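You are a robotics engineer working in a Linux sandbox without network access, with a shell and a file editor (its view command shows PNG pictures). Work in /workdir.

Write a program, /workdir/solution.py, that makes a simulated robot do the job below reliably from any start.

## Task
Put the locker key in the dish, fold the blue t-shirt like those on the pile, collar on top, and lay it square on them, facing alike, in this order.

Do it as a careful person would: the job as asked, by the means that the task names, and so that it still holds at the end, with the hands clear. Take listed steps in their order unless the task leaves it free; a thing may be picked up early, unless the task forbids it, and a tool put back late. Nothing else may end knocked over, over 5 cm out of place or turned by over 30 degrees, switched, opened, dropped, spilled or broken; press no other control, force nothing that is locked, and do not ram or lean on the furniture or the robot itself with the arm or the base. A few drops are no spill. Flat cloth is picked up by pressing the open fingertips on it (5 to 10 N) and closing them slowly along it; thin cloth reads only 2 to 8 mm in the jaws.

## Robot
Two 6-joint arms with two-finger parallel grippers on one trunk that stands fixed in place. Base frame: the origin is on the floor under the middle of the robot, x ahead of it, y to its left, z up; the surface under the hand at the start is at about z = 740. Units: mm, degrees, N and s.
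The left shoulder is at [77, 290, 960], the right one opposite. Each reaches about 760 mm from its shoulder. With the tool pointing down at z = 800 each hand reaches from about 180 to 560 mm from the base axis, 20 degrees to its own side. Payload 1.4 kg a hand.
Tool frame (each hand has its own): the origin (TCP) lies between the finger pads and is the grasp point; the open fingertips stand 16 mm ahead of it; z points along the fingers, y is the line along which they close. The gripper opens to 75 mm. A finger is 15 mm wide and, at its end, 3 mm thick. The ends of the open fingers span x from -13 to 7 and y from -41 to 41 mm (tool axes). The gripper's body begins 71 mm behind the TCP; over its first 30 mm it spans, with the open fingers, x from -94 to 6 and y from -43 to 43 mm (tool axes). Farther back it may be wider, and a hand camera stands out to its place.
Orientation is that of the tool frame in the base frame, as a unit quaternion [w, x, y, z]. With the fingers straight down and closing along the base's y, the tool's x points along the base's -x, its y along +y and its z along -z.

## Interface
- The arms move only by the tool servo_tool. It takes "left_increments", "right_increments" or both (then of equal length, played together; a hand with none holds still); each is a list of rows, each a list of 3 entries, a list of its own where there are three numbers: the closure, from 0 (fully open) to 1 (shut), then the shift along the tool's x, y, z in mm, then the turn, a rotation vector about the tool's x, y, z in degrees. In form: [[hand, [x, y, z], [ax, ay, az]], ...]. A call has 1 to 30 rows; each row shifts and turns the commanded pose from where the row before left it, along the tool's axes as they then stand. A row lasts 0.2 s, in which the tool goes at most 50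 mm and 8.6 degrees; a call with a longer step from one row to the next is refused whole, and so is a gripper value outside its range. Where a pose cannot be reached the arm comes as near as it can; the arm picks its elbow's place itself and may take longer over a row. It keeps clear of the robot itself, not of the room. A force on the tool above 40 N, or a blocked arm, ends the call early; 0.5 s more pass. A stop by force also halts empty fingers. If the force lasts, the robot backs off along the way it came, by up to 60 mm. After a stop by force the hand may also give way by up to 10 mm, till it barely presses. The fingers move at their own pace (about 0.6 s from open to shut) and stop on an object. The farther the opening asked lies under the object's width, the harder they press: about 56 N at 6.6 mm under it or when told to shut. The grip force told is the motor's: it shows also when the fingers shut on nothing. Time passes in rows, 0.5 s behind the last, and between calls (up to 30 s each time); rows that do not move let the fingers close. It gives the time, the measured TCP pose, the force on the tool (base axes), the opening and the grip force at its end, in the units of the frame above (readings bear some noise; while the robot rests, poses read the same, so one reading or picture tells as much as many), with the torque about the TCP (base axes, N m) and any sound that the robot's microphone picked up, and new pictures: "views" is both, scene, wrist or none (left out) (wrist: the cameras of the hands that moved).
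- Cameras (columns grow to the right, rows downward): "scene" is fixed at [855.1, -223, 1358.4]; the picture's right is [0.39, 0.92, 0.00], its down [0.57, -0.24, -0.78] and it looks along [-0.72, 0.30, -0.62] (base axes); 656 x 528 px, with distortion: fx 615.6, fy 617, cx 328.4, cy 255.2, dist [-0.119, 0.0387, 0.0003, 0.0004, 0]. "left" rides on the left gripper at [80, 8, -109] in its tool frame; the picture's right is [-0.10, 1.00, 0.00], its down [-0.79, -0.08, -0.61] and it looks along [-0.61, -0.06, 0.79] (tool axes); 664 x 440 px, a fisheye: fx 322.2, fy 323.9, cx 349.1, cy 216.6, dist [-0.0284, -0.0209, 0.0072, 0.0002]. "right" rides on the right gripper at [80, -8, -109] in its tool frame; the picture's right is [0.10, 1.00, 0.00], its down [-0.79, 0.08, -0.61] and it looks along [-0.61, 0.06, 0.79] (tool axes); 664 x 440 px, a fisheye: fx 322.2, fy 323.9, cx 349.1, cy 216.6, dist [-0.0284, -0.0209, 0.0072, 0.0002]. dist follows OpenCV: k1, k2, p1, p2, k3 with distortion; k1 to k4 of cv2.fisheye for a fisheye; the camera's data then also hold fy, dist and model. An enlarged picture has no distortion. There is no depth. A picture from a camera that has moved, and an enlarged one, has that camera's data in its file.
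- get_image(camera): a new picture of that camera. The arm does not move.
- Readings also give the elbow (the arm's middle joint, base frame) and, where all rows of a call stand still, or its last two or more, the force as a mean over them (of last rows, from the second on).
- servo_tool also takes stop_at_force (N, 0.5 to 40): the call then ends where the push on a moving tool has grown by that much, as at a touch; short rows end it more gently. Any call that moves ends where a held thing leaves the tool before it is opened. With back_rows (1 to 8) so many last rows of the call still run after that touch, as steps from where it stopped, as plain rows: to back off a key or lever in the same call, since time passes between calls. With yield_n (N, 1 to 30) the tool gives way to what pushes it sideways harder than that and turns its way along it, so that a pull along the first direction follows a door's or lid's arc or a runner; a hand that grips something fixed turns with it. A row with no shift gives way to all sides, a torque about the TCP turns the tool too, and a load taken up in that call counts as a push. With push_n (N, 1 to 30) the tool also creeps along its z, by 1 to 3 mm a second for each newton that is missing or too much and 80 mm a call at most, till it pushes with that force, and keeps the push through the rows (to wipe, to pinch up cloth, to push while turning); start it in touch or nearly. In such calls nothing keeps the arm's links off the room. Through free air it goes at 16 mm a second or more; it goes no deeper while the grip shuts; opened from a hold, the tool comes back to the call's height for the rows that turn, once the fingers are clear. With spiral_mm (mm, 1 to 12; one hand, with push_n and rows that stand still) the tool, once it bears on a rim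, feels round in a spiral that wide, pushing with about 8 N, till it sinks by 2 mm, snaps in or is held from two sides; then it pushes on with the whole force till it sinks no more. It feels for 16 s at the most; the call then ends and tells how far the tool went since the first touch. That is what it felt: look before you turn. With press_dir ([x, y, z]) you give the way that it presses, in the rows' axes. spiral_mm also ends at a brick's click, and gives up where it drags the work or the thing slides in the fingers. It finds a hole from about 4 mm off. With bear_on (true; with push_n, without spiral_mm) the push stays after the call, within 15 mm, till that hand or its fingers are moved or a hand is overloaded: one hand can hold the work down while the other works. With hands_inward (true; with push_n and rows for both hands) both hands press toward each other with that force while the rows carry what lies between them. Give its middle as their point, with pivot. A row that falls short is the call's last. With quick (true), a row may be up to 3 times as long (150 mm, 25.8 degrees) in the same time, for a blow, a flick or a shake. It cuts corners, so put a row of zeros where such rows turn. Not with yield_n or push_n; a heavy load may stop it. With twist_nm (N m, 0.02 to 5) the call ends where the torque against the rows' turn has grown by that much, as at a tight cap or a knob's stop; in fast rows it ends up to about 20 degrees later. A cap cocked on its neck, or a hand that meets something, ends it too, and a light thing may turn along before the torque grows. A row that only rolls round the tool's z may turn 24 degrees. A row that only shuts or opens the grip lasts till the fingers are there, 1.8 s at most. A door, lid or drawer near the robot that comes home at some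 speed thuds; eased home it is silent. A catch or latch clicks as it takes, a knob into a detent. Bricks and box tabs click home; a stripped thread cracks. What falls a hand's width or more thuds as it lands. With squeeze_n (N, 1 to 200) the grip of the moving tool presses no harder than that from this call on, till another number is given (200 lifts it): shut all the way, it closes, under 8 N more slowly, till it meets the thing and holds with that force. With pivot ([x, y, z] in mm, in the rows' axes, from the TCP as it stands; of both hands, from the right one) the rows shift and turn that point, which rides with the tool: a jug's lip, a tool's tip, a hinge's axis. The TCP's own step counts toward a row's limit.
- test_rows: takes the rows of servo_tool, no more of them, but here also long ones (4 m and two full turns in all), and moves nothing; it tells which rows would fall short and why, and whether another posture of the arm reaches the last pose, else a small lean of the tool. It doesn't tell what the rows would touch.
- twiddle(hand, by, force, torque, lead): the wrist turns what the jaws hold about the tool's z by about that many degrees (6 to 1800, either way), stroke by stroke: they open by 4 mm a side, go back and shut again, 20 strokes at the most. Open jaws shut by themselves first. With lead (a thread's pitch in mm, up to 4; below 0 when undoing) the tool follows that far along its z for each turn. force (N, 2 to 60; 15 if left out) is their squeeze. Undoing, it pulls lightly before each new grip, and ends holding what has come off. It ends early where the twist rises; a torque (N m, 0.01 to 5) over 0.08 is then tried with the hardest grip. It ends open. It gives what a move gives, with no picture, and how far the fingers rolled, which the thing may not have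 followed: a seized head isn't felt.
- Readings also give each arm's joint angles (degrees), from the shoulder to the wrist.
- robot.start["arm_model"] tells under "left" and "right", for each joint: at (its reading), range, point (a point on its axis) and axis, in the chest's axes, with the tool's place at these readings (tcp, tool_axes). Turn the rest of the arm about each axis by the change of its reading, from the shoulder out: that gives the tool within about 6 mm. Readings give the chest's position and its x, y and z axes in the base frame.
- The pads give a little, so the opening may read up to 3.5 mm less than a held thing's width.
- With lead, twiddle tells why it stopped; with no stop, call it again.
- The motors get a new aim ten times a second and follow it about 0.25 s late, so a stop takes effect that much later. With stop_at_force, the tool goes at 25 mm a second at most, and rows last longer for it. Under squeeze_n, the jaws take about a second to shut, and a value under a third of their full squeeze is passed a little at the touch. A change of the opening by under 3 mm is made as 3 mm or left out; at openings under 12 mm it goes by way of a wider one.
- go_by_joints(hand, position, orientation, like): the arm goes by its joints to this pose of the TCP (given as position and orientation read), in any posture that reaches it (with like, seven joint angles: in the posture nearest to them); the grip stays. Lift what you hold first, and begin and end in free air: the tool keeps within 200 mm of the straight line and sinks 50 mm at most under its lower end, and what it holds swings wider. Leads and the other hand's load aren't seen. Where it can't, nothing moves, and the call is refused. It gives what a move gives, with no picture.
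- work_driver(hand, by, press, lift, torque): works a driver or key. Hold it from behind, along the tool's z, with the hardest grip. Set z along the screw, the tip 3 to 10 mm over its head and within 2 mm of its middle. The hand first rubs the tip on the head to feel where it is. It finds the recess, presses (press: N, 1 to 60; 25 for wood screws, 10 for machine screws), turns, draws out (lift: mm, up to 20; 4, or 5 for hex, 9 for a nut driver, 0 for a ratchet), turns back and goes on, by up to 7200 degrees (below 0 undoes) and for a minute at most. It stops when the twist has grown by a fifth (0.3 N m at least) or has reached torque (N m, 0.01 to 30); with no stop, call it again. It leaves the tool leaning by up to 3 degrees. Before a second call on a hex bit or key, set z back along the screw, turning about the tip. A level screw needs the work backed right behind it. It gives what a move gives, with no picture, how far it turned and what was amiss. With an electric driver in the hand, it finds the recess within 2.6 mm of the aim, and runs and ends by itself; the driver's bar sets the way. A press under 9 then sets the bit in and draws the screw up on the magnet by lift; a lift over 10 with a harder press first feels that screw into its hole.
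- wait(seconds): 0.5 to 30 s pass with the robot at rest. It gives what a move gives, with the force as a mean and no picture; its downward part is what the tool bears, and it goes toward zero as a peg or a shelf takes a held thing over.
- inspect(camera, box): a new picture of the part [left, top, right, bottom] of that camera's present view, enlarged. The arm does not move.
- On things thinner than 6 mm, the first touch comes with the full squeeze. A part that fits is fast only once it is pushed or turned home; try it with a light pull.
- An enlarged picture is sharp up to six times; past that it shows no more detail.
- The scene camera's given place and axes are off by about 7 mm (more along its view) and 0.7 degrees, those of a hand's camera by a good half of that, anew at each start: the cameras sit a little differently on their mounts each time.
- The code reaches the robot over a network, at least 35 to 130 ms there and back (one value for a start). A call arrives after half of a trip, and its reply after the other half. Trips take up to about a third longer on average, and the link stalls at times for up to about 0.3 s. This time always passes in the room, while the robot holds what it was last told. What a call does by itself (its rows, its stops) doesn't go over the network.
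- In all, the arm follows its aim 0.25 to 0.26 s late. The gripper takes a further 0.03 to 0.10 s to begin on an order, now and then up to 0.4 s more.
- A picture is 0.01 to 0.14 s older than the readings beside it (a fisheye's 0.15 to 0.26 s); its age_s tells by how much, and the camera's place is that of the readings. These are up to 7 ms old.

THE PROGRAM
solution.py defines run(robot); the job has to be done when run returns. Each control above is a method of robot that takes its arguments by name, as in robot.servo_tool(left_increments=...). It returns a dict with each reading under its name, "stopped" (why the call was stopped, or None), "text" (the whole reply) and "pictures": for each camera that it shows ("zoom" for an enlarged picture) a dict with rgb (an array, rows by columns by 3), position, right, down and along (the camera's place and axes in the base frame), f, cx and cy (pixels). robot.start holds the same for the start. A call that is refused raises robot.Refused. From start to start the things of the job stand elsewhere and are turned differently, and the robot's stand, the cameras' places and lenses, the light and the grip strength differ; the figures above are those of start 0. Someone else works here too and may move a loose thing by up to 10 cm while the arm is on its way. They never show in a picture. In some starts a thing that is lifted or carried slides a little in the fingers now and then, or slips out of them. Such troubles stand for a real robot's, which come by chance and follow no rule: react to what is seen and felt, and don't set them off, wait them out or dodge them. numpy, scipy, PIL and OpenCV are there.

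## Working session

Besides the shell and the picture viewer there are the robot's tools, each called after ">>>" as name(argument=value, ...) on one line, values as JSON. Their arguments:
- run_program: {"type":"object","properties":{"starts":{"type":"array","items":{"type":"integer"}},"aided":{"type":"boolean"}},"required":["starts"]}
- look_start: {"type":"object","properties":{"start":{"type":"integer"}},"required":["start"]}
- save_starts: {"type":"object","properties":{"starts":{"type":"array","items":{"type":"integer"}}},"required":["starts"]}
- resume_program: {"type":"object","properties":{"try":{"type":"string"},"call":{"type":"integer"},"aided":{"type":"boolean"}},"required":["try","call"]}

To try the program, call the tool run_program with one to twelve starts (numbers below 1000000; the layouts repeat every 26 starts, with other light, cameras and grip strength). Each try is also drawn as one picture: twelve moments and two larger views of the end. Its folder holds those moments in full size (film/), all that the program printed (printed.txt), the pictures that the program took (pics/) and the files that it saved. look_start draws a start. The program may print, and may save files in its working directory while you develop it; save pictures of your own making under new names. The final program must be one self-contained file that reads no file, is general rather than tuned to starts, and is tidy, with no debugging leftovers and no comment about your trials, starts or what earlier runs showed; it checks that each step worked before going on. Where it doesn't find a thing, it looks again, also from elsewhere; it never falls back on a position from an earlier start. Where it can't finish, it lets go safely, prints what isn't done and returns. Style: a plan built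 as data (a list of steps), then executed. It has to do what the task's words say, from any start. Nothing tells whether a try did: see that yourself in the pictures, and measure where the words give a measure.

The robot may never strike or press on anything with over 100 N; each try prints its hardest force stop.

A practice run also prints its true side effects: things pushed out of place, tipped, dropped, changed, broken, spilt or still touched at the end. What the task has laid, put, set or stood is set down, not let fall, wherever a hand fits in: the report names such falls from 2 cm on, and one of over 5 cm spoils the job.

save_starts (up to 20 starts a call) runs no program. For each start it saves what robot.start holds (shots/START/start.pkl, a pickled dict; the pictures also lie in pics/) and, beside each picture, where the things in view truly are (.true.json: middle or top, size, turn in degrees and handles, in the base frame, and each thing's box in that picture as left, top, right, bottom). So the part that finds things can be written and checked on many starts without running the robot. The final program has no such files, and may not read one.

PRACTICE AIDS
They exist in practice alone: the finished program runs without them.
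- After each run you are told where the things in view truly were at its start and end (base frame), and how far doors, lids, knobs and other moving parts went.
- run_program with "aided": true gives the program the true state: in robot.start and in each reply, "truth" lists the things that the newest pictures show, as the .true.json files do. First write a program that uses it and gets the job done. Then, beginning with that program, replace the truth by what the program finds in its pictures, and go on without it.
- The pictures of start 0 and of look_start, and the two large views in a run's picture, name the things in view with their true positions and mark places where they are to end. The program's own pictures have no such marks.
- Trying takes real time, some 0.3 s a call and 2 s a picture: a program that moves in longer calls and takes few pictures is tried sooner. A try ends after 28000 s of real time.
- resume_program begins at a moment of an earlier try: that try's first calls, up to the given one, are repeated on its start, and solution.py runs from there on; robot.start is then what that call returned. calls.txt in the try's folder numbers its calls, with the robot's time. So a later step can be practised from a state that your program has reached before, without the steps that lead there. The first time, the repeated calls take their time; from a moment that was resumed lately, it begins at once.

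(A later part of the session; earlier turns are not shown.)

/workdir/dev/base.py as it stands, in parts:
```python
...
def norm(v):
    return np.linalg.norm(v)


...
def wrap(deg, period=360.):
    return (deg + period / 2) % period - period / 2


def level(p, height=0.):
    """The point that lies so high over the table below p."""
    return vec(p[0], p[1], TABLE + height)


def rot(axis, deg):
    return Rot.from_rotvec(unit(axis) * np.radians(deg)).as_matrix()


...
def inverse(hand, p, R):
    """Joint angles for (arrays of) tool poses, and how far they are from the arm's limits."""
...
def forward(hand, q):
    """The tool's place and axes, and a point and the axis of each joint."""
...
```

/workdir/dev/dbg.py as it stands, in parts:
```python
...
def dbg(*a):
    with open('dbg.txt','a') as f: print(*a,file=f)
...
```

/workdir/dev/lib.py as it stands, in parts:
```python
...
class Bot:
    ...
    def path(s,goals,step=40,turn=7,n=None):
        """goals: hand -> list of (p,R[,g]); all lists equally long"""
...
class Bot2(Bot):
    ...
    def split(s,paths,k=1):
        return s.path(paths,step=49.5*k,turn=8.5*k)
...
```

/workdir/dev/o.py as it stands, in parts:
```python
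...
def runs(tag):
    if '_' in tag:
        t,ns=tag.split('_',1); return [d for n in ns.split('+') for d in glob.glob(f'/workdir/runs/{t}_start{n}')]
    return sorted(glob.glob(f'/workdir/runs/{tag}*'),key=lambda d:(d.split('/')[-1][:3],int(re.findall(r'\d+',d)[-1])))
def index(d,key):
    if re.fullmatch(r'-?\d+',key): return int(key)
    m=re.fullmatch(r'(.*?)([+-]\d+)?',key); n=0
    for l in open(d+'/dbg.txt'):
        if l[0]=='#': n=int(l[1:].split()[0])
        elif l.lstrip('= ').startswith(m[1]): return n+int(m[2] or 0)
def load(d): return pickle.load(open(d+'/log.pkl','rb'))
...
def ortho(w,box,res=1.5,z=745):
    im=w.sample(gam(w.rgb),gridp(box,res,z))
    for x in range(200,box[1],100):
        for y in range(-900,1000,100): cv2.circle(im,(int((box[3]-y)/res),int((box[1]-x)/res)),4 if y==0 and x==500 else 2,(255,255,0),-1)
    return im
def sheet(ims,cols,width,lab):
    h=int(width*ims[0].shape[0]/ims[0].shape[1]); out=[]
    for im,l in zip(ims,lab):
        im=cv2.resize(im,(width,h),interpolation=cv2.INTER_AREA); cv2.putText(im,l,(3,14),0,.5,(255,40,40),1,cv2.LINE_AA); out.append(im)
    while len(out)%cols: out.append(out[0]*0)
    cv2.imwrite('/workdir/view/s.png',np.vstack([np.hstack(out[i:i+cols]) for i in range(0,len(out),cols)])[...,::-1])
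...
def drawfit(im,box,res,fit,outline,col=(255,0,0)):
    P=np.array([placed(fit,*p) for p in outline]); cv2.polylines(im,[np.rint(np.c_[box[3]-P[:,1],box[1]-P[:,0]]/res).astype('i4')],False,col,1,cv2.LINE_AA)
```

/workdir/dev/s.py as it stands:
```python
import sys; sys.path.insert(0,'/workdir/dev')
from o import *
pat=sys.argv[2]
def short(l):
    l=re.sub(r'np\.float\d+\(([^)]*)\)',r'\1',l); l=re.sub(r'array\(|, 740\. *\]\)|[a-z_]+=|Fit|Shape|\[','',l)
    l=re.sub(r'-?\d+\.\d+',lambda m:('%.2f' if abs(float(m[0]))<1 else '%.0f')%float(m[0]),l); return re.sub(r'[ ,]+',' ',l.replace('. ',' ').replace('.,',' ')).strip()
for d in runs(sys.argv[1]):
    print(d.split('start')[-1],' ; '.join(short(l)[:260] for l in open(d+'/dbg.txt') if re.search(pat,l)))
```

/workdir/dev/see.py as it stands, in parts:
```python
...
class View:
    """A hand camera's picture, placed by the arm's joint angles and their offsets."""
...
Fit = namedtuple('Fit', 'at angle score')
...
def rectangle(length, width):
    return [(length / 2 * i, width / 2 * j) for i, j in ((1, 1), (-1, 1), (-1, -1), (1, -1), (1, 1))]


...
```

View /workdir/start0/pics/000_scene.png

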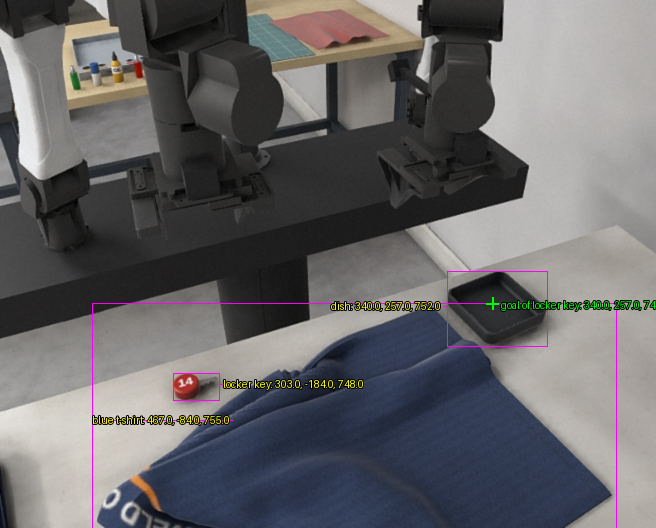

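View /workdir/runs/022_start57/film.png

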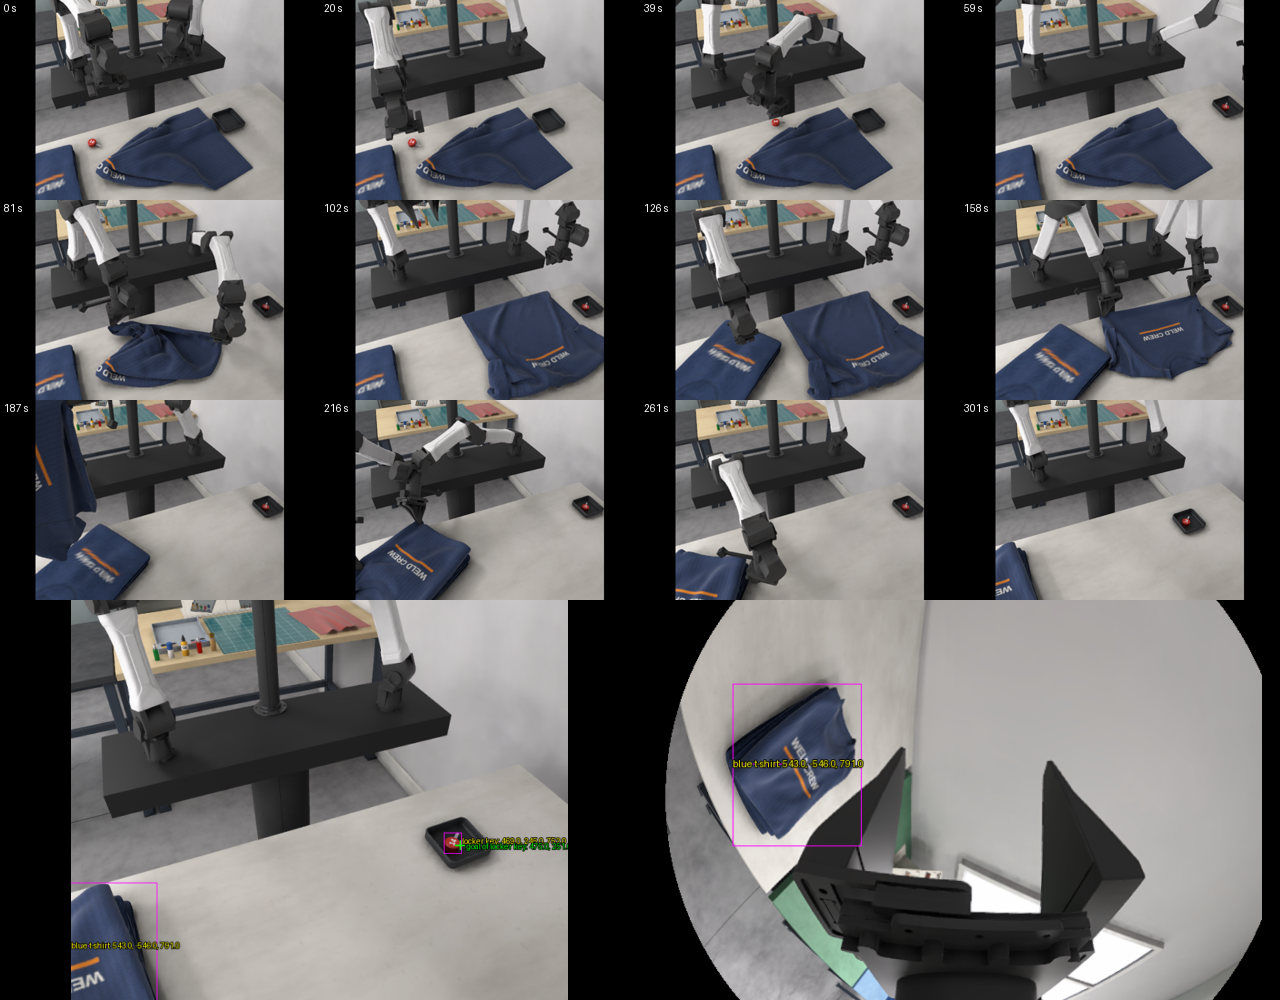

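```bash
cd /workdir; cut -c1-190 runs/022_start57/dbg.txt | sed -n 1,140p | grep -v '^#' | cut -c1-220; ls runs/022_start57; tail -3 runs/022_start57/calls.txt | cut -c1-200
```

```text
== survey
survey 280.0 Shape(at=array([ 527.5, -516.7,  740. ]), angle=np.float64(0.7545003255907838), length=np.float64(335.6321403159826), width=np.float64(260.5024426636578), skew=np.float64(0.6430
== key_into_dish
key [ 363.1 -311.6  752. ] 55.0
dish Fit(at=array([454., 238., 740.]), angle=3.0, score=0.5830271244049072) Fit(at=array([460., 242., 740.]), angle=0.0, score=0.6195401549339294)
key [ 311.8 -130.5  752. ] 70.0
== make_room
dish Fit(at=array([460., 242., 740.]), angle=0.0, score=0.6195401549339294) Fit(at=array([460., 244., 740.]), angle=0.0, score=0.6077370643615723)
== spread
N Fit(at=array([328., 170., 740.]), angle=-84.0, score=0.8653435707092285)
F Fit(at=array([520., 192., 740.]), angle=-38.0, score=0.8561865091323853)
== fetch_pile
pile (array([ 527.5, -516.7,  740. ]), np.float64(0.7545003255907838)) Fit(at=array([ 528., -518.,  740.]), angle=0.7545003255907838, score=0.7024229764938354)
push [-118.    0.  120.  230.]
pile (array([ 481.2, -339.3,  740. ]), np.float64(-45.93219617229232)) Fit(at=array([ 476., -352.,  740.]), angle=-46.93219617229232, score=0.5331842303276062)
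push [-118.    0.   75.   45.]
pile (array([ 508.8, -341. ,  740. ]), np.float64(-57.0265937973042)) Fit(at=array([ 506., -342.,  740.]), angle=-57.0265937973042, score=0.5815020799636841)
== fold_in_half
flat Fit(at=array([595.5, 136.6, 740. ]), angle=np.float64(2.3601008680959623), score=np.float64(170.82565382990649)) {'left': np.float64(234.0), 'right': np.float64(203.0)}
choice [(92, 0), (92, 0)]
gaps [2.7, 2.7]
hlay 0 330.8944678434573 140.0 -5
== fold_onto_pile
pile (array([ 506., -342.,  740.]), -57.0265937973042) Fit(at=array([ 506., -342.,  740.]), angle=-57.0265937973042, score=0.5755487680435181)
mark Fit(at=array([ 478.4, -300.4,  740. ]), angle=np.float64(-57.40653550772487), score=np.float64(164.96368133237723)) [-49.9  -0.6   0. ] -0.3799417104206668
pile (array([ 501. , -335.8,  740. ]), np.float64(-57.40653550772487)) Fit(at=array([ 501. , -335.8,  740. ]), angle=np.float64(-57.40653550772487), score=1)
half Fit(at=array([449.5, 116.9, 740. ]), angle=np.float64(-3.4693389925139115), score=np.float64(170.28632741367437)) -5.0 0.8927201628684998 138.0 187.0
choice [(-4, 14), (-4, 30)]
gaps [6.3, 5.5]
lay 0
lay 1
lay 2
== check
pile (array([ 506., -342.,  740.]), -57.0265937973042) Fit(at=array([ 510., -342.,  740.]), angle=-57.0265937973042, score=0.49040889739990234)
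laid Shape(at=array([ 504.3, -346.5,  740. ]), angle=np.float64(-59.31882156101682), length=np.float64(338.53774911641744), width=np.float64(278.41614896837285), skew=np.float64(-0.291419983
== pile_back
push [-168.    0.  -20.  130.] 0 2.7943520917924167 76.73621487213086 [  4.5 -19.5   0. ]
pile (array([ 570. , -455.7,  740. ]), np.float64(-27.26187749115941)) Fit(at=array([ 562., -478.,  740.]), angle=-33.26187749115941, score=0.3892316520214081)
push [-123.  130. -110.   59.] 0 1.8490407763619006 54.7066842695326 [-4.4 -4.8  0. ]
pile (array([ 529.2, -525.5,  740. ]), np.float64(4.148503302142373)) Fit(at=array([ 534., -538.,  740.]), angle=5.148503302142373, score=0.36450543999671936)
== dish_back
dish Fit(at=array([460., 485., 740.]), angle=0.0, score=0.6077370643615723) Fit(at=array([460., 476., 740.]), angle=0.0, score=0.7311728000640869)
== check
pile (array([ 534., -538.,  740.]), 5.148503302142373) Fit(at=array([ 534., -538.,  740.]), angle=5.148503302142373, score=0.36864787340164185)
laid Shape(at=array([ 546. , -543.6,  740. ]), angle=np.float64(7.7885961487620445), length=np.float64(361.39136471215), width=np.float64(276.0917625626589), skew=np.float64(0.97376277487949
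calls.txt
dbg.txt
film
film.png
log.pkl
pics
printed.txt
solution.py
85 290.6 s servo_tool
86 296.0 s servo_tool
87 301.4 s servo_tool
```

```bash
cd /workdir; python3 - <<'E'
import sys; sys.path.insert(0,'dev')
from o import *
d='runs/022_start57'; log=load(d)
n=index(d,'laid')
for t in log[n].get('truth',[]): print(t)
print()
for t in log[0].get('truth',[]): print(t)
E
python3 dev/tr.py 022 fm
```

```text
{'name': 'locker key', 'centre': [465.0, 475.0, 752.0], 'size': [58.0, 34.0, 17.0], 'yaw': 125.0, 'tilt': 0, 'foot_top_z': [744.0, 761.0]}
{'name': 'dish', 'top': [471.0, 481.0, 744.0], 'size': [94.0, 94.0], 'yaw': -90.0}
{'name': 'blue t-shirt', 'centre': [495.0, -333.0, 791.0], 'corners': [[518.0, -123.0, 804.0], [303.0, -259.0, 799.0], [478.0, -541.0, 793.0], [693.0, -410.0, 790.0]], 'top_z': 817.0, 'own_corners': [[569.0, -429.0, 781.0], [521.0, -475.0, 781.0], [581.0, -370.0, 793.0], [484.0, -413.0, 780.0]], 'lies_open': 0.28, 'neck': [594.0, -482.0, 781.0]}

{'name': 'locker key', 'centre': [374.0, -308.0, 748.0], 'size': [58.0, 34.0, 17.0], 'yaw': 45.0, 'tilt': 0, 'foot_top_z': [740.0, 757.0]}
{'name': 'dish', 'top': [470.0, 252.0, 744.0], 'size': [94.0, 94.0], 'yaw': -90.0}
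{'name': 'blue t-shirt', 'centre': [517.0, -84.0, 755.0], 'corners': [[698.0, 204.0, 742.0], [337.0, 176.0, 742.0], [504.0, -315.0, 773.0], [546.0, -310.0, 783.0]], 'top_z': 803.0, 'own_corners': [[698.0, 204.0, 742.0], [337.0, 176.0, 742.0], [422.0, -88.0, 741.0], [611.0, -69.0, 741.0]], 'lies_open': 0.39, 'neck': [503.0, -171.0, 772.0]}
{'name': 'dish', 'centre': [470.0, 252.0, 752.0], 'size': [110.0, 110.0, 25.0], 'yaw': -90.0, 'tilt': 0, 'foot_top_z': [740.0, 765.0]}
{'name': 'folded blue t-shirt', 'centre': [537.0, -522.0, 769.0], 'size': [286.0, 372.0, 20.0], 'yaw': -89.0, 'tilt': 0, 'foot_top_z': [760.0, 779.0]}
{'name': 'folded blue t-shirt', 'centre': [555.0, -529.0, 749.0], 'size': [286.0, 372.0, 20.0], 'yaw': -92.0, 'tilt': 0, 'foot_top_z': [736.0, 762.0]}
1 mark [-64, -6] 0.5
1 laid -230,115 -180,-125 159,-124 152,125 | neck 163,-1,41 | top 65 hem -85,-170
28 mark [-55, 2] 2.1
28 laid -173,124 -172,-129 151,-140 148,134 | neck 155,-22,41 | top 47 hem 126,100
57 mark [-50, 2] 0.6
57 laid -179,130 -178,-125 154,-126 157,126 | neck 165,4,41 | top 38 hem 107,121
114 mark [-50, -3] 0.2
114 laid -178,114 -185,-124 148,-132 145,132 | neck 163,-3,41 | top 53 hem 73,80
142 mark [-65, -12] 0.8
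142 laid -161,123 -182,-113 133,-136 138,114 | neck 142,-10,41 | top 50 hem 59,74
170 mark [-66, -13] 1.4
170 laid -181,130 -191,-130 139,-136 136,129 | neck 150,0,41 | top 39 hem 122,99
227 mark [-57, -10] -0.7
227 laid -240,85 -196,-122 124,-139 123,113 | neck 137,-10,41 | top 82 hem -101,-204
254 mark [-45, 10] 0.5
254 laid -216,113 -160,-127 153,-127 180,84 | neck 166,7,41 | top 87 hem -106,-200
309 mark [-61, -2] 1.0
309 laid -170,116 -175,-140 139,-153 146,122 | neck 153,-38,41 | top 41 hem 140,113
```

```bash
cd /workdir; python3 - <<'E'
import json,glob
for n in range(26):
    fs=glob.glob(f'shots/{n}/pics/*.true.json')
    seen=set()
    for f in fs:
        t=json.load(open(f))
        t=t if isinstance(t,list) else t.get('things',t)
        for e in t:
            if e['name'].startswith('folded') or 'goal' in e['name'] and 'shirt' in e['name']:
                seen.add(str({k:v for k,v in e.items() if k in('centre','top','size','yaw','foot_top_z')}))
    print(n,*sorted(seen))
E
```

```text
0
1 {'centre': [557.0, -435.0, 769.0], 'size': [286.0, 372.0, 20.0], 'yaw': -92.0, 'foot_top_z': [760.0, 779.0]} {'centre': [574.0, -445.0, 749.0], 'size': [286.0, 372.0, 20.0], 'yaw': -94.0, 'foot_top_z': [736.0, 762.0]}
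2 {'centre': [475.0, -369.0, 769.0], 'size': [286.0, 372.0, 20.0], 'yaw': -88.0, 'foot_top_z': [760.0, 779.0]} {'centre': [493.0, -374.0, 749.0], 'size': [286.0, 372.0, 20.0], 'yaw': -90.0, 'foot_top_z': [736.0, 762.0]}
3
4 {'centre': [548.0, -534.0, 769.0], 'size': [286.0, 372.0, 20.0], 'yaw': -84.0, 'foot_top_z': [760.0, 779.0]} {'centre': [564.0, -535.0, 749.0], 'size': [286.0, 372.0, 20.0], 'yaw': -87.0, 'foot_top_z': [736.0, 762.0]}
5 {'centre': [537.0, -522.0, 769.0], 'size': [286.0, 372.0, 20.0], 'yaw': -89.0, 'foot_top_z': [760.0, 779.0]} {'centre': [555.0, -529.0, 749.0], 'size': [286.0, 372.0, 20.0], 'yaw': -92.0, 'foot_top_z': [736.0, 762.0]}
6 {'centre': [624.0, -412.0, 769.0], 'size': [286.0, 372.0, 20.0], 'yaw': -84.0, 'foot_top_z': [760.0, 779.0]} {'centre': [640.0, -413.0, 749.0], 'size': [286.0, 372.0, 20.0], 'yaw': -87.0, 'foot_top_z': [736.0, 762.0]}
7 {'centre': [491.0, -405.0, 769.0], 'size': [286.0, 372.0, 20.0], 'yaw': -86.0, 'foot_top_z': [760.0, 779.0]}
8
9
10
11
12
13
14 {'centre': [495.0, -542.0, 769.0], 'size': [286.0, 372.0, 20.0], 'yaw': -101.0, 'foot_top_z': [760.0, 779.0]} {'centre': [509.0, -550.0, 749.0], 'size': [286.0, 372.0, 20.0], 'yaw': -104.0, 'foot_top_z': [736.0, 762.0]}
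15
16 {'centre': [476.0, -539.0, 769.0], 'size': [286.0, 372.0, 20.0], 'yaw': -88.0, 'foot_top_z': [760.0, 779.0]} {'centre': [494.0, -545.0, 749.0], 'size': [286.0, 372.0, 20.0], 'yaw': -91.0, 'foot_top_z': [736.0, 762.0]}
17
18 {'centre': [555.0, -393.0, 769.0], 'size': [286.0, 372.0, 20.0], 'yaw': -90.0, 'foot_top_z': [760.0, 779.0]} {'centre': [573.0, -401.0, 749.0], 'size': [286.0, 372.0, 20.0], 'yaw': -92.0, 'foot_top_z': [736.0, 762.0]}
19
20
21
22 {'centre': [472.0, -413.0, 769.0], 'size': [286.0, 372.0, 20.0], 'yaw': -95.0, 'foot_top_z': [760.0, 779.0]} {'centre': [488.0, -428.0, 749.0], 'size': [286.0, 372.0, 20.0], 'yaw': -97.0, 'foot_top_z': [736.0, 762.0]}
23
24 {'centre': [542.0, -533.0, 769.0], 'size': [286.0, 372.0, 20.0], 'yaw': -82.0, 'foot_top_z': [760.0, 779.0]} {'centre': [558.0, -530.0, 749.0], 'size': [286.0, 372.0, 20.0], 'yaw': -85.0, 'foot_top_z': [736.0, 762.0]}
25 {'centre': [523.0, -555.0, 769.0], 'size': [286.0, 372.0, 20.0], 'yaw': -93.0, 'foot_top_z': [760.0, 779.0]}
```

```bash
cd /workdir; cat > dev/p.py <<'E'
import sys; sys.path.insert(0,'/workdir/dev')
from o import *
ims=[];lab=[]
for d in runs(sys.argv[1]):
    log=load(d); n=index(d,'mark'); r=log[n]
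    while 'right' not in r.get('pictures',{}): n-=1; r=log[n]
    w=View(r,'right',log[-1]['offsets']['right'])
    box=(250,750,-600,-100); im=ortho(w,box,.8,779)
    for t in r['truth']:
        if t['name'].startswith('folded'):
            f=Fit(level(t['centre']),t['yaw'],1); drawfit(im,box,.8,f,rectangle(*t['size'][:2]),(255,0,0) if t['centre'][2]>760 else (0,255,0))
    ims.append(im); lab.append(d.split('start')[-1])
sheet(ims,2,600,lab)
E
python3 dev/p.py 022_57+114
```

```text
(no output)
```

View /workdir/view/s.png

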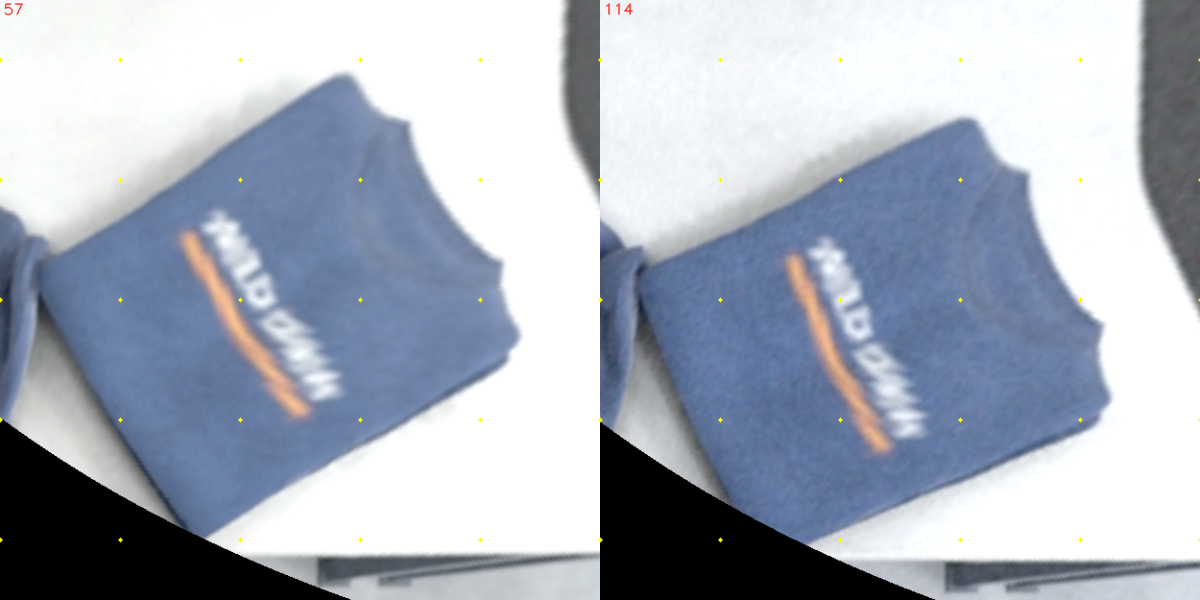

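```bash
cd /workdir; cat > dev/p2.py <<'E'
import sys; sys.path.insert(0,'/workdir/dev')
from o import *
def shirts(r):
    out={}
    for t in r.get('truth',[]):
        if t['name'].startswith('folded'):
            out['U' if t['centre'][2]>760 else 'L']=Fit(level(t['centre']),wrap(t['yaw']+90+30,180)-30 if 0 else t['yaw']+90,t['foot_top_z'])
    return out
for d in sum([runs(t) for t in sys.argv[1:]],[]):
    log=load(d); on=False; n=0; ps=[]
    for l in open(d+'/dbg.txt'):
        if l.startswith('=='): on='pile_back' in l
        if l[0]=='#': n=int(l[1:].split()[0])
        if on and l.startswith('push'): ps.append((n,l))
    for i,(n,l) in enumerate(ps):
        if n+2>=len(log): continue
        r=log[n+2]
        p=np.array(r['right_position']); R=Rot.from_quat(np.roll(r['right_orientation'],-1)).as_matrix()
        p,R=forward('right',inverse('right',p,R)[0]+r['offsets']['right'])[:2]
        tip=p+16*R[:,2]
        stop=ps[i+1][0]+1 if i+1<len(ps) else len(log)
        for m in range(n+3,stop):
            s=shirts(log[m])
            if s:
                print(d.split('/')[-1],n,m,l.split(']')[0],'z%.0f'%(tip[2]-740),{k:(((tip-f.at)@rot(Z,f.angle))[:2].round(),f.angle,f.score) for k,f in s.items()}); break
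E
python3 dev/p2.py 020 021 022 | cut -c1-230; python3 dev/tr.py 022 h; python3 dev/s.py 022 '^half|^gaps'
```

```text
020_start26 60 63 push [-125.    0.  -75.  230. z46 {'U': (array([-145.,  -24.]), -5.0, [760.0, 779.0]), 'L': (array([-167.,    8.]), 1.0, [736.0, 762.0])}
020_start26 65 68 push [-125.    0.  -45.   74. z48 {'U': (array([-92., -58.]), -4.0, [760.0, 779.0]), 'L': (array([-118.,  -34.]), 1.0, [736.0, 762.0])}
020_start26 69 72 push [-125.    0.  -60.   59. z49 {'U': (array([-98., -66.]), -4.0, [760.0, 779.0]), 'L': (array([-124.,  -41.]), 1.0, [736.0, 762.0])}
020_start26 73 76 push [-125.    0.  -60.   47. z50 {'U': (array([-109.,  -52.]), -4.0, [760.0, 779.0]), 'L': (array([-134.,  -26.]), 1.0, [736.0, 762.0])}
020_start26 77 80 push [-125.    0.  -60.   47. z50 {'U': (array([-117.,  -46.]), -4.0, [760.0, 779.0]), 'L': (array([-141.,  -19.]), 1.0, [736.0, 762.0])}
020_start26 81 84 push [-125.    0.  -60.   47. z50 {'U': (array([-110.,  -51.]), -4.0, [760.0, 779.0]), 'L': (array([-134.,  -25.]), 1.0, [736.0, 762.0])}
020_start26 85 88 push [-125.    0.  -60.   59. z51 {'U': (array([-106.,  -59.]), -4.0, [760.0, 779.0]), 'L': (array([-133.,  -32.]), 2.0, [736.0, 762.0])}
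020_start26 89 92 push [-125.    0.  -60.   37. z49 {'U': (array([-112.,  -47.]), -4.0, [760.0, 779.0]), 'L': (array([-138.,  -19.]), 2.0, [736.0, 762.0])}
020_start59 64 67 push [-175.  -99.  -20.   57. z9 {'U': (array([-255.,  -99.]), -61.0, [760.0, 779.0]), 'L': (array([-272.,  -65.]), -56.0, [736.0, 762.0])}
020_start89 65 68 push [-120.    0.  -75.  230. z47 {'U': (array([-151.,  -15.]), -19.0, [760.0, 779.0]), 'L': (array([-166.,  -17.]), -19.0, [736.0, 762.0])}
020_start89 70 73 push [105.   0.  60.  93. z47 {'U': (array([111.,  42.]), -2.0, [760.0, 779.0]), 'L': (array([91., 47.]), -2.0, [736.0, 762.0])}
020_start89 74 77 push [-120.    0.  -60.   30. z48 {'U': (array([-127.,  -30.]), -2.0, [760.0, 779.0]), 'L': (array([-147.,  -25.]), -2.0, [736.0, 762.0])}
020_start89 78 81 push [-120.    0.  -60.   30. z48 {'U': (array([-131.,  -28.]), -2.0, [760.0, 779.0]), 'L': (array([-152.,  -22.]), -2.0, [736.0, 762.0])}
020_start89 82 85 push [-120.    0.  -60.   37. z49 {'U': (array([-126.,  -30.]), -2.0, [760.0, 779.0]), 'L': (array([-147.,  -25.]), -2.0, [736.0, 762.0])}
020_start89 86 89 push [-120.    0.  -60.   37. z49 {'U': (array([-127.,  -29.]), -2.0, [760.0, 779.0]), 'L': (array([-147.,  -24.]), -2.0, [736.0, 762.0])}
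020_start89 90 93 push [-120.    0.  -60.   30. z48 {'U': (array([-131.,  -26.]), -2.0, [760.0, 779.0]), 'L': (array([-151.,  -21.]), -2.0, [736.0, 762.0])}
020_start89 94 97 push [-120.    0.  -60.   37. z49 {'U': (array([-125.,  -31.]), -2.0, [760.0, 779.0]), 'L': (array([-145.,  -26.]), -2.0, [736.0, 762.0])}
020_start174 61 64 push [ 125. -134.   70.   47. z6 {'L': (array([  80., -160.]), -30.0, [736.0, 762.0]), 'U': (array([ 100., -162.]), -32.0, [760.0, 779.0])}
020_start174 65 68 push [-170.  -49.  -20.   12. z8 {'U': (array([-204.,  -60.]), -27.0, [760.0, 779.0]), 'L': (array([-220.,  -49.]), -25.0, [736.0, 762.0])}
020_start204 60 63 push [-123.    0.  -90.  183. z48 {'U': (array([-150.,  -77.]), -26.0, [760.0, 779.0]), 'L': (array([-155.,  -86.]), -29.0, [736.0, 762.0])}
020_start204 65 68 push [108.   0.  60.  74. z51 {'U': (array([119.,  64.]), -17.0, [760.0, 779.0]), 'L': (array([104.,  68.]), -20.0, [736.0, 762.0])}
020_start204 69 72 push [108.   0.  45.  30. z51 {'U': (array([110.,  45.]), -17.0, [760.0, 779.0]), 'L': (array([95., 48.]), -20.0, [736.0, 762.0])}
020_start204 73 76 push [108.   0.  60.  37. z53 {'U': (array([107.,  21.]), -10.0, [760.0, 779.0]), 'L': (array([91., 31.]), -12.0, [736.0, 762.0])}
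020_start238 72 75 push [104.   0.  60.  93. z47 {'U': (array([148.,  80.]), -53.0, [760.0, 779.0]), 'L': (array([139.,  92.]), -52.0, [736.0, 762.0])}
020_start238 76 79 push [-119.    0.  -60.  230. z29 {'L': (array([  84., -171.]), -52.0, [736.0, 762.0]), 'U': (array([  97., -183.]), -53.0, [760.0, 779.0])}
020_start275 76 79 push [-175.  -96.  -20.   57. z8 {'U': (array([-212.,  -97.]), -64.0, [760.0, 779.0]), 'L': (array([-226.,  -66.]), -61.0, [736.0, 762.0])}
020_start294 64 67 push [-122.    0.  -60.  183. z46 {'U': (array([-114.,  -44.]), -38.0, [760.0, 779.0]), 'L': (array([-129.,  -36.]), -37.0, [736.0, 762.0])}
020_start294 69 72 push [107.   0.  75. 146. z44 {'U': (array([91., 59.]), -8.0, [760.0, 779.0]), 'L': (array([68., 73.]), -7.0, [736.0, 762.0])}
021_start3 66 69 push [-172.  -95.  -20.   77. z7 {'U': (array([-173., -106.]), -19.0, [760.0, 779.0]), 'L': (array([-183., -109.]), -20.0, [736.0, 762.0])}
021_start3 72 75 push [-127.  130. -110.   45. z2 {'U': (array([-118.,  143.]), 9.0, [760.0, 779.0]), 'L': (array([-137.,  141.]), 8.0, [736.0, 762.0])}
021_start3 78 81 push [ -63. -130.   70.   59. z4 {'U': (array([ -73., -156.]), 9.0, [760.0, 779.0]), 'L': (array([ -86., -157.]), 8.0, [736.0, 762.0])}
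021_start3 83 86 push [-127. -130.   70.   35. z3 {'U': (array([-118., -137.]), -1.0, [760.0, 779.0]), 'L': (array([-133., -131.]), -2.0, [736.0, 762.0])}
021_start3 88 91 push [   0. -130.   70.   20. z11 {'U': (array([  14., -144.]), 1.0, [760.0, 779.0]), 'L': (array([   1., -138.]), 0.0, [736.0, 762.0])}
021_start26 62 65 push [-175.  -48.  -20.  100. z4 {'U': (array([-191.,  -79.]), -61.0, [760.0, 779.0]), 'L': (array([-207.,  -45.]), -58.0, [736.0, 762.0])}
021_start26 67 70 push [-130.  131.  -70.  100. z7 {'U': (array([-165.,  143.]), -37.0, [760.0, 779.0]), 'L': (array([-173.,  144.]), -38.0, [736.0, 762.0])}
021_start26 72 75 push [-175.   48.  -20.   77. z179 {'U': (array([-240.,   34.]), -37.0, [760.0, 779.0]), 'L': (array([-247.,   34.]), -38.0, [736.0, 762.0])}
021_start59 65 68 push [ 131. -134.   70.   59. z10 {'U': (array([  83., -175.]), -72.0, [760.0, 779.0]), 'L': (array([  65., -169.]), -70.0, [736.0, 762.0])}
021_start59 70 73 push [ 131. -134.   70.   45. z9 {'U': (array([  86., -156.]), -41.0, [760.0, 779.0]), 'L': (array([  76., -155.]), -40.0, [736.0, 762.0])}
021_start59 75 78 push [-131.  134. -110.   59. z5 {'U': (array([-195.,  130.]), -14.0, [760.0, 779.0]), 'L': (array([-223.,   83.]), -23.0, [736.0, 762.0])}
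021_start89 62 65 push [-170.  -93.  -20.   77. z6 {'U': (array([-193.,  -79.]), -67.0, [760.0, 779.0]), 'L': (array([-203.,  -33.]), -62.0, [736.0, 762.0])}
021_start89 67 70 push [-170.  -93.  -20.   77. z6 {'U': (array([-191., -132.]), -64.0, [760.0, 779.0]), 'L': (array([-200.,  -90.]), -60.0, [736.0, 762.0])}
021_start117 77 80 push [-171.  -97.    0.  130. z9 {'L': (array([-204.,  -98.]), -21.0, [736.0, 762.0]), 'U': (array([-193., -101.]), -21.0, [760.0, 779.0])}
021_start117 83 86 push [-126.  132.  -90.   45. z7 {'U': (array([-144.,  152.]), -2.0, [760.0, 779.0]), 'L': (array([-163.,  161.]), -3.0, [736.0, 762.0])}
021_start146 72 75 push [-173.  -96.  -20.   59. z10 {'U': (array([-193.,  -99.]), -60.0, [760.0, 779.0]), 'L': (array([-199.,  -90.]), -62.0, [736.0, 762.0])}
021_start146 77 80 push [-173.  -96.  -20.   59. z11 {'U': (array([-191., -104.]), -58.0, [760.0, 779.0]), 'L': (array([-198.,  -93.]), -59.0, [736.0, 762.0])}
021_start146 82 85 push [-173.  -48.  -20.   35. z11 {'U': (array([-191.,  -60.]), -56.0, [760.0, 779.0]), 'L': (array([-197.,  -51.]), -57.0, [736.0, 762.0])}
021_start146 87 90 push [-173.  -96.  -20.   27. z10 {'U': (array([-194., -106.]), -53.0, [760.0, 779.0]), 'L': (array([-198., -100.]), -55.0, [736.0, 762.0])}
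021_start146 92 95 push [-173.  -96.  -20.   16. z10 {'U': (array([-207.,  -93.]), -53.0, [760.0, 779.0]), 'L': (array([-211.,  -88.]), -55.0, [736.0, 762.0])}
021_start146 97 100 push [-173.  -48.  -20.   20. z9 {'U': (array([-187.,  -56.]), -53.0, [760.0, 779.0]), 'L': (array([-192.,  -47.]), -54.0, [736.0, 762.0])}
021_start146 102 105 push [-173.  -96.  -20.   27. z10 {'U': (array([-194., -106.]), -48.0, [760.0, 779.0]), 'L': (array([-198.,  -98.]), -49.0, [736.0, 762.0])}
021_start146 107 110 push [-173.   48.  -20.   12. z9 {'U': (array([-179.,   39.]), -47.0, [760.0, 779.0]), 'L': (array([-186.,   43.]), -49.0, [736.0, 762.0])}
021_start146 112 115 push [-173.    0.  -20.   12. z11 {'U': (array([-195.,    3.]), -47.0, [760.0, 779.0]), 'L': (array([-200.,    7.]), -49.0, [736.0, 762.0])}
021_start174 62 65 push [-170.  -49.  -20.  100. z6 {'U': (array([-226.,  -63.]), -75.0, [760.0, 779.0]), 'L': (array([-244.,  -64.]), -76.0, [736.0, 762.0])}
021_start174 67 70 push [  62. -134.   70.  100. z11 {'U': (array([  68., -155.]), -33.0, [760.0, 779.0]), 'L': (array([  56., -156.]), -33.0, [736.0, 762.0])}
021_start174 72 75 push [-125.  134.  -90.   77. z6 {'U': (array([-167.,  143.]), -2.0, [760.0, 779.0]), 'L': (array([-188.,  147.]), -2.0, [736.0, 762.0])}
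021_start204 58 61 push [-173.  -99.  -20.   59. z9 {'U': (array([-191., -112.]), -70.0, [760.0, 779.0]), 'L': (array([-200., -110.]), -72.0, [736.0, 762.0])}
021_start204 63 66 push [-173.  -99.  -20.   59. z10 {'U': (array([-202.,  -97.]), -70.0, [760.0, 779.0]), 'L': (array([-212.,  -95.]), -72.0, [736.0, 762.0])}
021_start204 68 71 push [-173.  -99.  -20.   59. z9 {'U': (array([-193.,  -97.]), -69.0, [760.0, 779.0]), 'L': (array([-199.,  -98.]), -72.0, [736.0, 762.0])}
021_start204 73 76 push [-173.  -99.  -20.   59. z12 {'U': (array([-215.,  -91.]), -69.0, [760.0, 779.0]), 'L': (array([-221.,  -93.]), -72.0, [736.0, 762.0])}
021_start204 78 81 push [-173.  -99.  -20.   59. z9 {'U': (array([-195.,  -96.]), -68.0, [760.0, 779.0]), 'L': (array([-200.,  -97.]), -71.0, [736.0, 762.0])}
021_start204 83 86 push [-173.  -99.  -20.   45. z12 {'U': (array([-210.,  -93.]), -68.0, [760.0, 779.0]), 'L': (array([-215.,  -94.]), -71.0, [736.0, 762.0])}
021_start204 88 91 push [-173.  -99.  -20.   59. z12 {'U': (array([-205.,  -92.]), -68.0, [760.0, 779.0]), 'L': (array([-210.,  -92.]), -71.0, [736.0, 762.0])}
021_start204 93 96 push [ 128. -134.   70.   45. z12 {'U': (array([  96., -157.]), -37.0, [760.0, 779.0]), 'L': (array([  96., -150.]), -39.0, [736.0, 762.0])}
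021_start204 98 101 push [-128.  134. -110.   27. z11 {'U': (array([-164.,  144.]), -25.0, [760.0, 779.0]), 'L': (array([-178.,  135.]), -28.0, [736.0, 762.0])}
021_start232 65 68 push [-173.  -48.  -20.  100. z8 {'U': (array([-198.,  -59.]), -58.0, [760.0, 779.0]), 'L': (array([-204.,  -46.]), -59.0, [736.0, 762.0])}
021_start232 70 73 push [-173.  -97.  -20.   77. z7 {'U': (array([-196., -113.]), -55.0, [760.0, 779.0]), 'L': (array([-203.,  -97.]), -55.0, [736.0, 762.0])}
021_start232 75 78 push [-173.  -48.  -20.   59. z8 {'U': (array([-200.,  -68.]), -52.0, [760.0, 779.0]), 'L': (array([-204.,  -56.]), -53.0, [736.0, 762.0])}
021_start232 80 83 push [-173.  -97.  -20.   45. z7 {'U': (array([-201., -114.]), -38.0, [760.0, 779.0]), 'L': (array([-203., -108.]), -39.0, [736.0, 762.0])}
021_start232 85 88 push [-128.  132. -110.   77. z6 {'U': (array([-143.,  151.]), 6.0, [760.0, 779.0]), 'L': (array([-162.,  150.]), 4.0, [736.0, 762.0])}
021_start275 62 65 push [ 130. -131.   70.   45. z10 {'U': (array([ 142., -148.]), -41.0, [760.0, 779.0]), 'L': (array([ 125., -157.]), -39.0, [736.0, 762.0])}
021_start275 67 70 push [-130.  131. -110.   77. z5 {'U': (array([-136.,  133.]), -9.0, [760.0, 779.0]), 'L': (array([-152.,  144.]), -7.0, [736.0, 762.0])}
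021_start275 72 75 push [-130.  131. -110.   35. z8 {'U': (array([-153.,  139.]), -4.0, [760.0, 779.0]), 'L': (array([-169.,  144.]), -2.0, [736.0, 762.0])}
021_start275 77 80 push [  65. -131.   70.   16. z7 {'U': (array([  50., -147.]), 4.0, [760.0, 779.0]), 'L': (array([  25., -158.]), 6.0, [736.0, 762.0])}
021_start275 82 85 push [ -65.  131. -110.   27. z9 {'U': (array([-25., 210.]), 16.0, [760.0, 779.0]), 'L': (array([-34., 213.]), 18.0, [736.0, 762.0])}
021_start294 66 69 push [ 126. -134.   70.   77. z14 {'L': (array([ 144., -156.]), -27.0, [736.0, 762.0]), 'U': (array([ 162., -153.]), -30.0, [760.0, 779.0])}
021_start294 72 75 push [-63. 134. -90. 130. z3 {'U': (array([-62., 140.]), 3.0, [760.0, 779.0]), 'L': (array([-78., 139.]), 3.0, [736.0, 762.0])}
022_start1 69 72 push [-166.  -97.  -20.   77. z21 {'L': (array([-140., -162.]), -30.0, [736.0, 762.0]), 'U': (array([-183., -130.]), -17.0, [760.0, 779.0])}
022_start1 73 76 push [ -60.  132. -110.   35. z22 {'U': (array([-73., 139.]), -6.0, [760.0, 779.0]), 'L': (array([-99., 114.]), -21.0, [736.0, 762.0])}
022_start28 76 79 push [-127.  132.  -90.   77. z25 {'U': (array([-117.,  149.]), -27.0, [760.0, 779.0]), 'L': (array([-132.,  136.]), -30.0, [736.0, 762.0])}
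022_start28 80 83 push [  63. -132.   70.   77. z28 {'U': (array([  89., -135.]), 1.0, [760.0, 779.0]), 'L': (array([  92., -102.]), -8.0, [736.0, 762.0])}
022_start57 67 70 push [-168.    0.  -20.  130. z19 {'U': (array([-183.,    6.]), -30.0, [760.0, 779.0]), 'L': (array([-177.,   -9.]), -35.0, [736.0, 762.0])}
022_start57 72 75 push [-123.  130. -110.   59. z10 {'U': (array([-137.,  154.]), 8.0, [760.0, 779.0]), 'L': (array([-151.,  144.]), 4.0, [736.0, 762.0])}
022_start114 74 77 push [-166.    0.  -20.  130. z20 {'L': (array([-309.,  149.]), -42.0, [736.0, 762.0]), 'U': (array([-300.,  178.]), -36.0, [760.0, 779.0])}
022_start114 80 83 push [-121.  131.  -70.  100. z19 {'U': (array([-76., 144.]), 0.0, [760.0, 779.0]), 'L': (array([-95., 144.]), -7.0, [736.0, 762.0])}
022_start114 84 87 push [-166.    0.    0.   35. z22 {'L': (array([-177.,    9.]), -7.0, [736.0, 762.0]), 'U': (array([-182.,   17.]), -1.0, [760.0, 779.0])}
022_start114 88 91 push [-166.    0.    0.   27. z23 {'L': (array([-174.,    6.]), -8.0, [736.0, 762.0]), 'U': (array([-182.,   15.]), -2.0, [760.0, 779.0])}
022_start142 68 71 push [ 126. -131.   70.   45. z27 {'L': (array([143., -88.]), -45.0, [736.0, 762.0]), 'U': (array([ 125., -148.]), -34.0, [760.0, 779.0])}
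022_start142 72 75 push [-126.  131.  -90.  100. z18 {'U': (array([-137.,  143.]), 16.0, [760.0, 779.0]), 'L': (array([-194.,  101.]), -7.0, [736.0, 762.0])}
022_start170 67 70 push [-169.    0.  -20.  130. z21 {'L': (array([-175.,  -35.]), -41.0, [736.0, 762.0]), 'U': (array([-191.,  -24.]), -34.0, [760.0, 779.0])}
022_start170 72 75 push [ -62.  133. -110.   77. z8 {'U': (array([-97., 140.]), -3.0, [760.0, 779.0]), 'L': (array([-114.,  142.]), -11.0, [736.0, 762.0])}
022_start170 76 79 push [-124. -133.  110.   35. z10 {'L': (array([-113., -160.]), -32.0, [736.0, 762.0]), 'U': (array([-143., -154.]), -25.0, [760.0, 779.0])}
022_start170 80 83 push [   0.  133. -110.   59. z7 {'U': (array([-35., 137.]), -13.0, [760.0, 779.0]), 'L': (array([-43., 131.]), -20.0, [736.0, 762.0])}
022_start227 67 70 push [-172.  -98.  -20.   59. z16 {'L': (array([-298.,  -22.]), -52.0, [736.0, 762.0]), 'U': (array([-294.,  -23.]), -49.0, [760.0, 779.0])}
022_start227 73 76 push [-127.  133.  -90.   77. z11 {'U': (array([-174.,  136.]), -7.0, [760.0, 779.0]), 'L': (array([-206.,   89.]), -20.0, [736.0, 762.0])}
022_start227 77 80 push [   0. -133.   90.   35. z22 {'U': (array([ -18., -150.]), -5.0, [760.0, 779.0]), 'L': (array([   8., -152.]), -18.0, [736.0, 762.0])}
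022_start227 81 84 push [   0. -133.  110.   27. z21 {'U': (array([ -24., -151.]), -6.0, [760.0, 779.0]), 'L': (array([   4., -154.]), -19.0, [736.0, 762.0])}
022_start254 64 67 push [-170.  -96.  -20.   77. z22 {'L': (array([-125., -153.]), -35.0, [736.0, 762.0]), 'U': (array([-173., -121.]), -21.0, [760.0, 779.0])}
022_start254 68 71 push [-125.  131. -110.   20. z23 {'U': (array([-100.,  144.]), -6.0, [760.0, 779.0]), 'L': (array([-125.,  106.]), -23.0, [736.0, 762.0])}
022_start309 73 76 push [-169.    0.  -20.  130. z19 {'L': (array([-152.,  -47.]), -41.0, [736.0, 762.0]), 'U': (array([-186.,  -17.]), -31.0, [760.0, 779.0])}
022_start309 78 81 push [-124.  129. -110.   59. z20 {'L': (array([-155.,   73.]), -12.0, [736.0, 762.0]), 'U': (array([-134.,  143.]), 9.0, [760.0, 779.0])}
022_start309 83 86 push [-124.  129.  -70.   45. z19 {'L': (array([-146.,   77.]), -10.0, [736.0, 762.0]), 'U': (array([-124.,  142.]), 11.0, [760.0, 779.0])}
022_start309 87 90 push [-169.    0.  -20.   45. z21 {'L': (array([-164.,  -21.]), -9.0, [736.0, 762.0]), 'U': (array([-182.,   62.]), 13.0, [760.0, 779.0])}
022_start309 91 94 push [-169.    0.   20.   12. z22 {'L': (array([-127.,  -83.]), -9.0, [736.0, 762.0]), 'U': (array([-180.,  -13.]), 12.0, [760.0, 779.0])}
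022_start309 95 98 push [-124.  129.  -70.   45. z20 {'L': (array([-148.,   74.]), -8.0, [736.0, 762.0]), 'U': (array([-144.,  140.]), 13.0, [760.0, 779.0])}
022_start309 99 102 push [  62.  129. -110.   12. z20 {'L': (array([ 60., 138.]), -14.0, [736.0, 762.0]), 'U': (array([ 79., 149.]), 6.0, [760.0, 779.0])}
022_start309 103 106 push [-169.  -94.  -20.   27. z30 {'L': (array([-119., -138.]), -15.0, [736.0, 762.0]), 'U': (array([-184.,  -48.]), 5.0, [760.0, 779.0])}
022_start309 107 110 push [-169.  -94.  -20.   35. z30 {'L': (array([-113., -141.]), -13.0, [736.0, 762.0]), 'U': (array([-179.,  -56.]), 7.0, [760.0, 779.0])}
1 half hem 192,233 155,-234 neck 227,2 box -112,241 -133,-234
28 half hem 195,210 121,-223 neck 225,-25 box -104,234 -129,-254
57 half hem 179,233 146,-211 neck 220,10 box -112,257 -128,-225
114 half hem 198,221 130,-242 neck 212,10 box -111,251 -141,-231
142 half hem 234,227 186,-224 neck 217,0 box -96,251 -121,-232
170 half hem 207,232 141,-236 neck 223,9 box -107,248 -127,-230
227 half hem 198,250 186,-221 neck 205,14 box -116,254 -131,-229
254 half hem 186,224 149,-237 neck 208,7 box -116,251 -140,-223
309 half hem 191,247 193,-221 neck 219,-10 box -118,243 -123,-238
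1 gaps 3 3] ; half (457 133 -3 170) -6 0.86 139 194 ; gaps 4 4]
28 gaps 4 4] ; half (451 128 -3 172) -7 0.90 140 203 ; gaps 4 8]
57 gaps 3 3] ; half (450 117 -3 170) -5 0.89 138 187 ; gaps 6 6]
84 gaps 4 4]
114 gaps 4 3] ; half (446 124 -2 173) -5 0.90 135 192 ; gaps 8 4]
142 gaps 3 6] ; half (439 129 -3 171) -5 0.88 117 196 ; gaps 6 4]
170 gaps 3 3] ; half (458 127 -4 174) -7 0.82 137 208 ; gaps 5 7]
199 
227 gaps 4 4] ; half (450 128 -3 168) -5 0.89 124 191 ; gaps 3 7]
254 gaps 3 4] ; half (448 119 -4 167) -6 0.88 138 183 ; gaps 4 3]
281 
309 gaps 5 3] ; half (450 127 -7 169) -6 0.88 125 194 ; gaps 5 5]
```

```bash
cd /workdir; cat > dev/lag.py <<'E'
import sys; sys.path.insert(0,'/workdir/dev')
from o import *
np.set_printoptions(precision=2,suppress=True,linewidth=200)
for d in runs(sys.argv[1]):
    log=load(d); L=[]
    for a,r in zip(log[1:],log[2:]):
        h='right'
        if r['stopped'] or norm(a['cmd'][h][0]-r['cmd'][h][0])<5 or r[h+'_position'][2]<830: continue
        q=np.delete(np.array(r[h+'_joint angles']),2); qc=inverse(h,*r['cmd'][h])[0]
        L.append(qc-q)
    L=np.array(L); print(d.split('start')[-1],len(L),'lo',np.percentile(L,12,0),'hi',np.percentile(L,88,0))
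E
python3 dev/lag.py 022; cat runs/01[5-9]*/dbg.txt runs/02*/dbg.txt | grep '^#' | sed 's/.*g[0-9.]* //' | sed 's/[0-9.-]\+/N/g' | sort | uniq -c | sort -rn | cut -c1-260 | head -12
python3 - <<'E'
import sys; sys.path.insert(0,'/workdir/dev')
from o import *
for tag in ('016','017','018','019','020','021','022'):
  for d in runs(tag):
    try: log=load(d)
    except: continue
    seen={}
    for n,r in enumerate(log):
        if n>14: break
        for t in r.get('truth',[]):
            if 'centre' in t:
                k=t['name']+('U' if t['centre'][2]>760 and 'fold' in t['name'] else '')
                if k in seen and norm(np.subtract(t['centre'],seen[k]))>15 and r['t']<24: print(d.split('/')[-1],n,r['t'],k,seen[k],t['centre'])
                seen[k]=t['centre']
E
```

```text
1 37 lo [-0.53 -1.18 -0.45 -1.83  0.11 -0.3 ] hi [0.24 0.36 1.24 0.61 0.98 0.74]
28 41 lo [-0.38 -0.76 -1.46 -1.   -0.18 -0.46] hi [0.37 0.56 0.15 0.84 0.84 0.73]
57 37 lo [-1.03 -1.05 -0.5  -2.02 -0.32 -0.3 ] hi [0.23 0.17 0.67 1.01 1.17 0.64]
84 14 lo [-0.23 -1.18 -0.61 -0.16  0.05 -0.3 ] hi [0.37 0.15 0.26 0.7  0.77 0.58]
114 43 lo [-0.6  -0.67 -0.84 -1.56 -0.18 -0.34] hi [0.24 0.28 0.34 0.74 0.76 0.59]
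142 39 lo [-0.26 -1.47 -0.46 -1.82 -0.12 -0.2 ] hi [0.65 0.31 0.85 0.87 0.93 0.71]
170 40 lo [-0.53 -1.08 -1.13 -0.99 -0.12 -0.36] hi [0.59 0.44 0.43 1.11 1.22 0.51]
199 2 lo [-0.29  0.06 -0.26  0.42 -0.08  0.37] hi [ 0.15  0.29 -0.24  0.47  0.35  0.57]
227 40 lo [-0.27 -0.56 -1.45 -1.18 -0.2  -0.17] hi [0.72 0.58 0.38 0.94 1.01 0.9 ]
254 35 lo [-0.12 -0.63 -0.94 -1.74  0.02 -0.13] hi [0.79 0.39 0.81 0.8  1.44 0.85]
281 4 lo [-0.01 -0.08 -0.27 -0.18  0.12  0.35] hi [0.39 0.39 0.33 0.61 0.58 0.54]
309 52 lo [-0.59 -1.48 -1.14 -1.34 -0.48 -0.54] hi [0.52 0.52 0.68 1.   1.04 0.72]
   4039  
    230  ['stops so far: N, the hardest at N N']
     41 stopped in row N (right hand): the force on the tool passed its limit at N N (the readings are from after the stop); the commanded pose is now the measured one ['stops so far: N, the hardest at N N', 'stopped in row N (right hand): the force on the too
      4  ["right hand out of reach, approached as far as the arm can: row N (row N: the arm would meet the robot's body; short by N mm and N degrees)", 'stops so far: N, the hardest at N N']
      3  ['left hand out of reach, approached as far as the arm can: row N (row N: the arm would meet the other arm; short by N mm and N degrees)']
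      2  ['right hand out of reach, approached as far as the arm can: row N (row N: the arm would meet the other arm; short by N mm and N degrees)']
      2  ['right hand out of reach, approached as far as the arm can: row N (row N: joint N at its end (N is at the shoulder); short by N mm and N degrees)']
      2  ["left hand out of reach, approached as far as the arm can: row N (row N: the arm would meet the robot's body; short by N mm and N degrees)"]
      1 stopped in row N (left hand): the force on the tool passed its limit at N N (the readings are from after the stop); the commanded pose is now the measured one ['stops so far: N, the hardest at N N', 'stopped in row N (left hand): the force on the tool 
      1 stopped in row N (left hand): the arm was blocked (arm near the other arm); the commanded pose is now the measured one ['stops so far: N', 'stopped in row N (left hand): the arm was blocked (arm near the other arm); the commanded pose is now the measur
      1  ['the left forearm leant on something, up to N N']
      1  ['left hand out of reach, approached as far as the arm can: row N (row N: the arm would meet the other arm; short by N mm and N degrees)', 'right hand out of reach, approached as far as the arm can: row N (row N: the arm would meet the other arm; shor
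```

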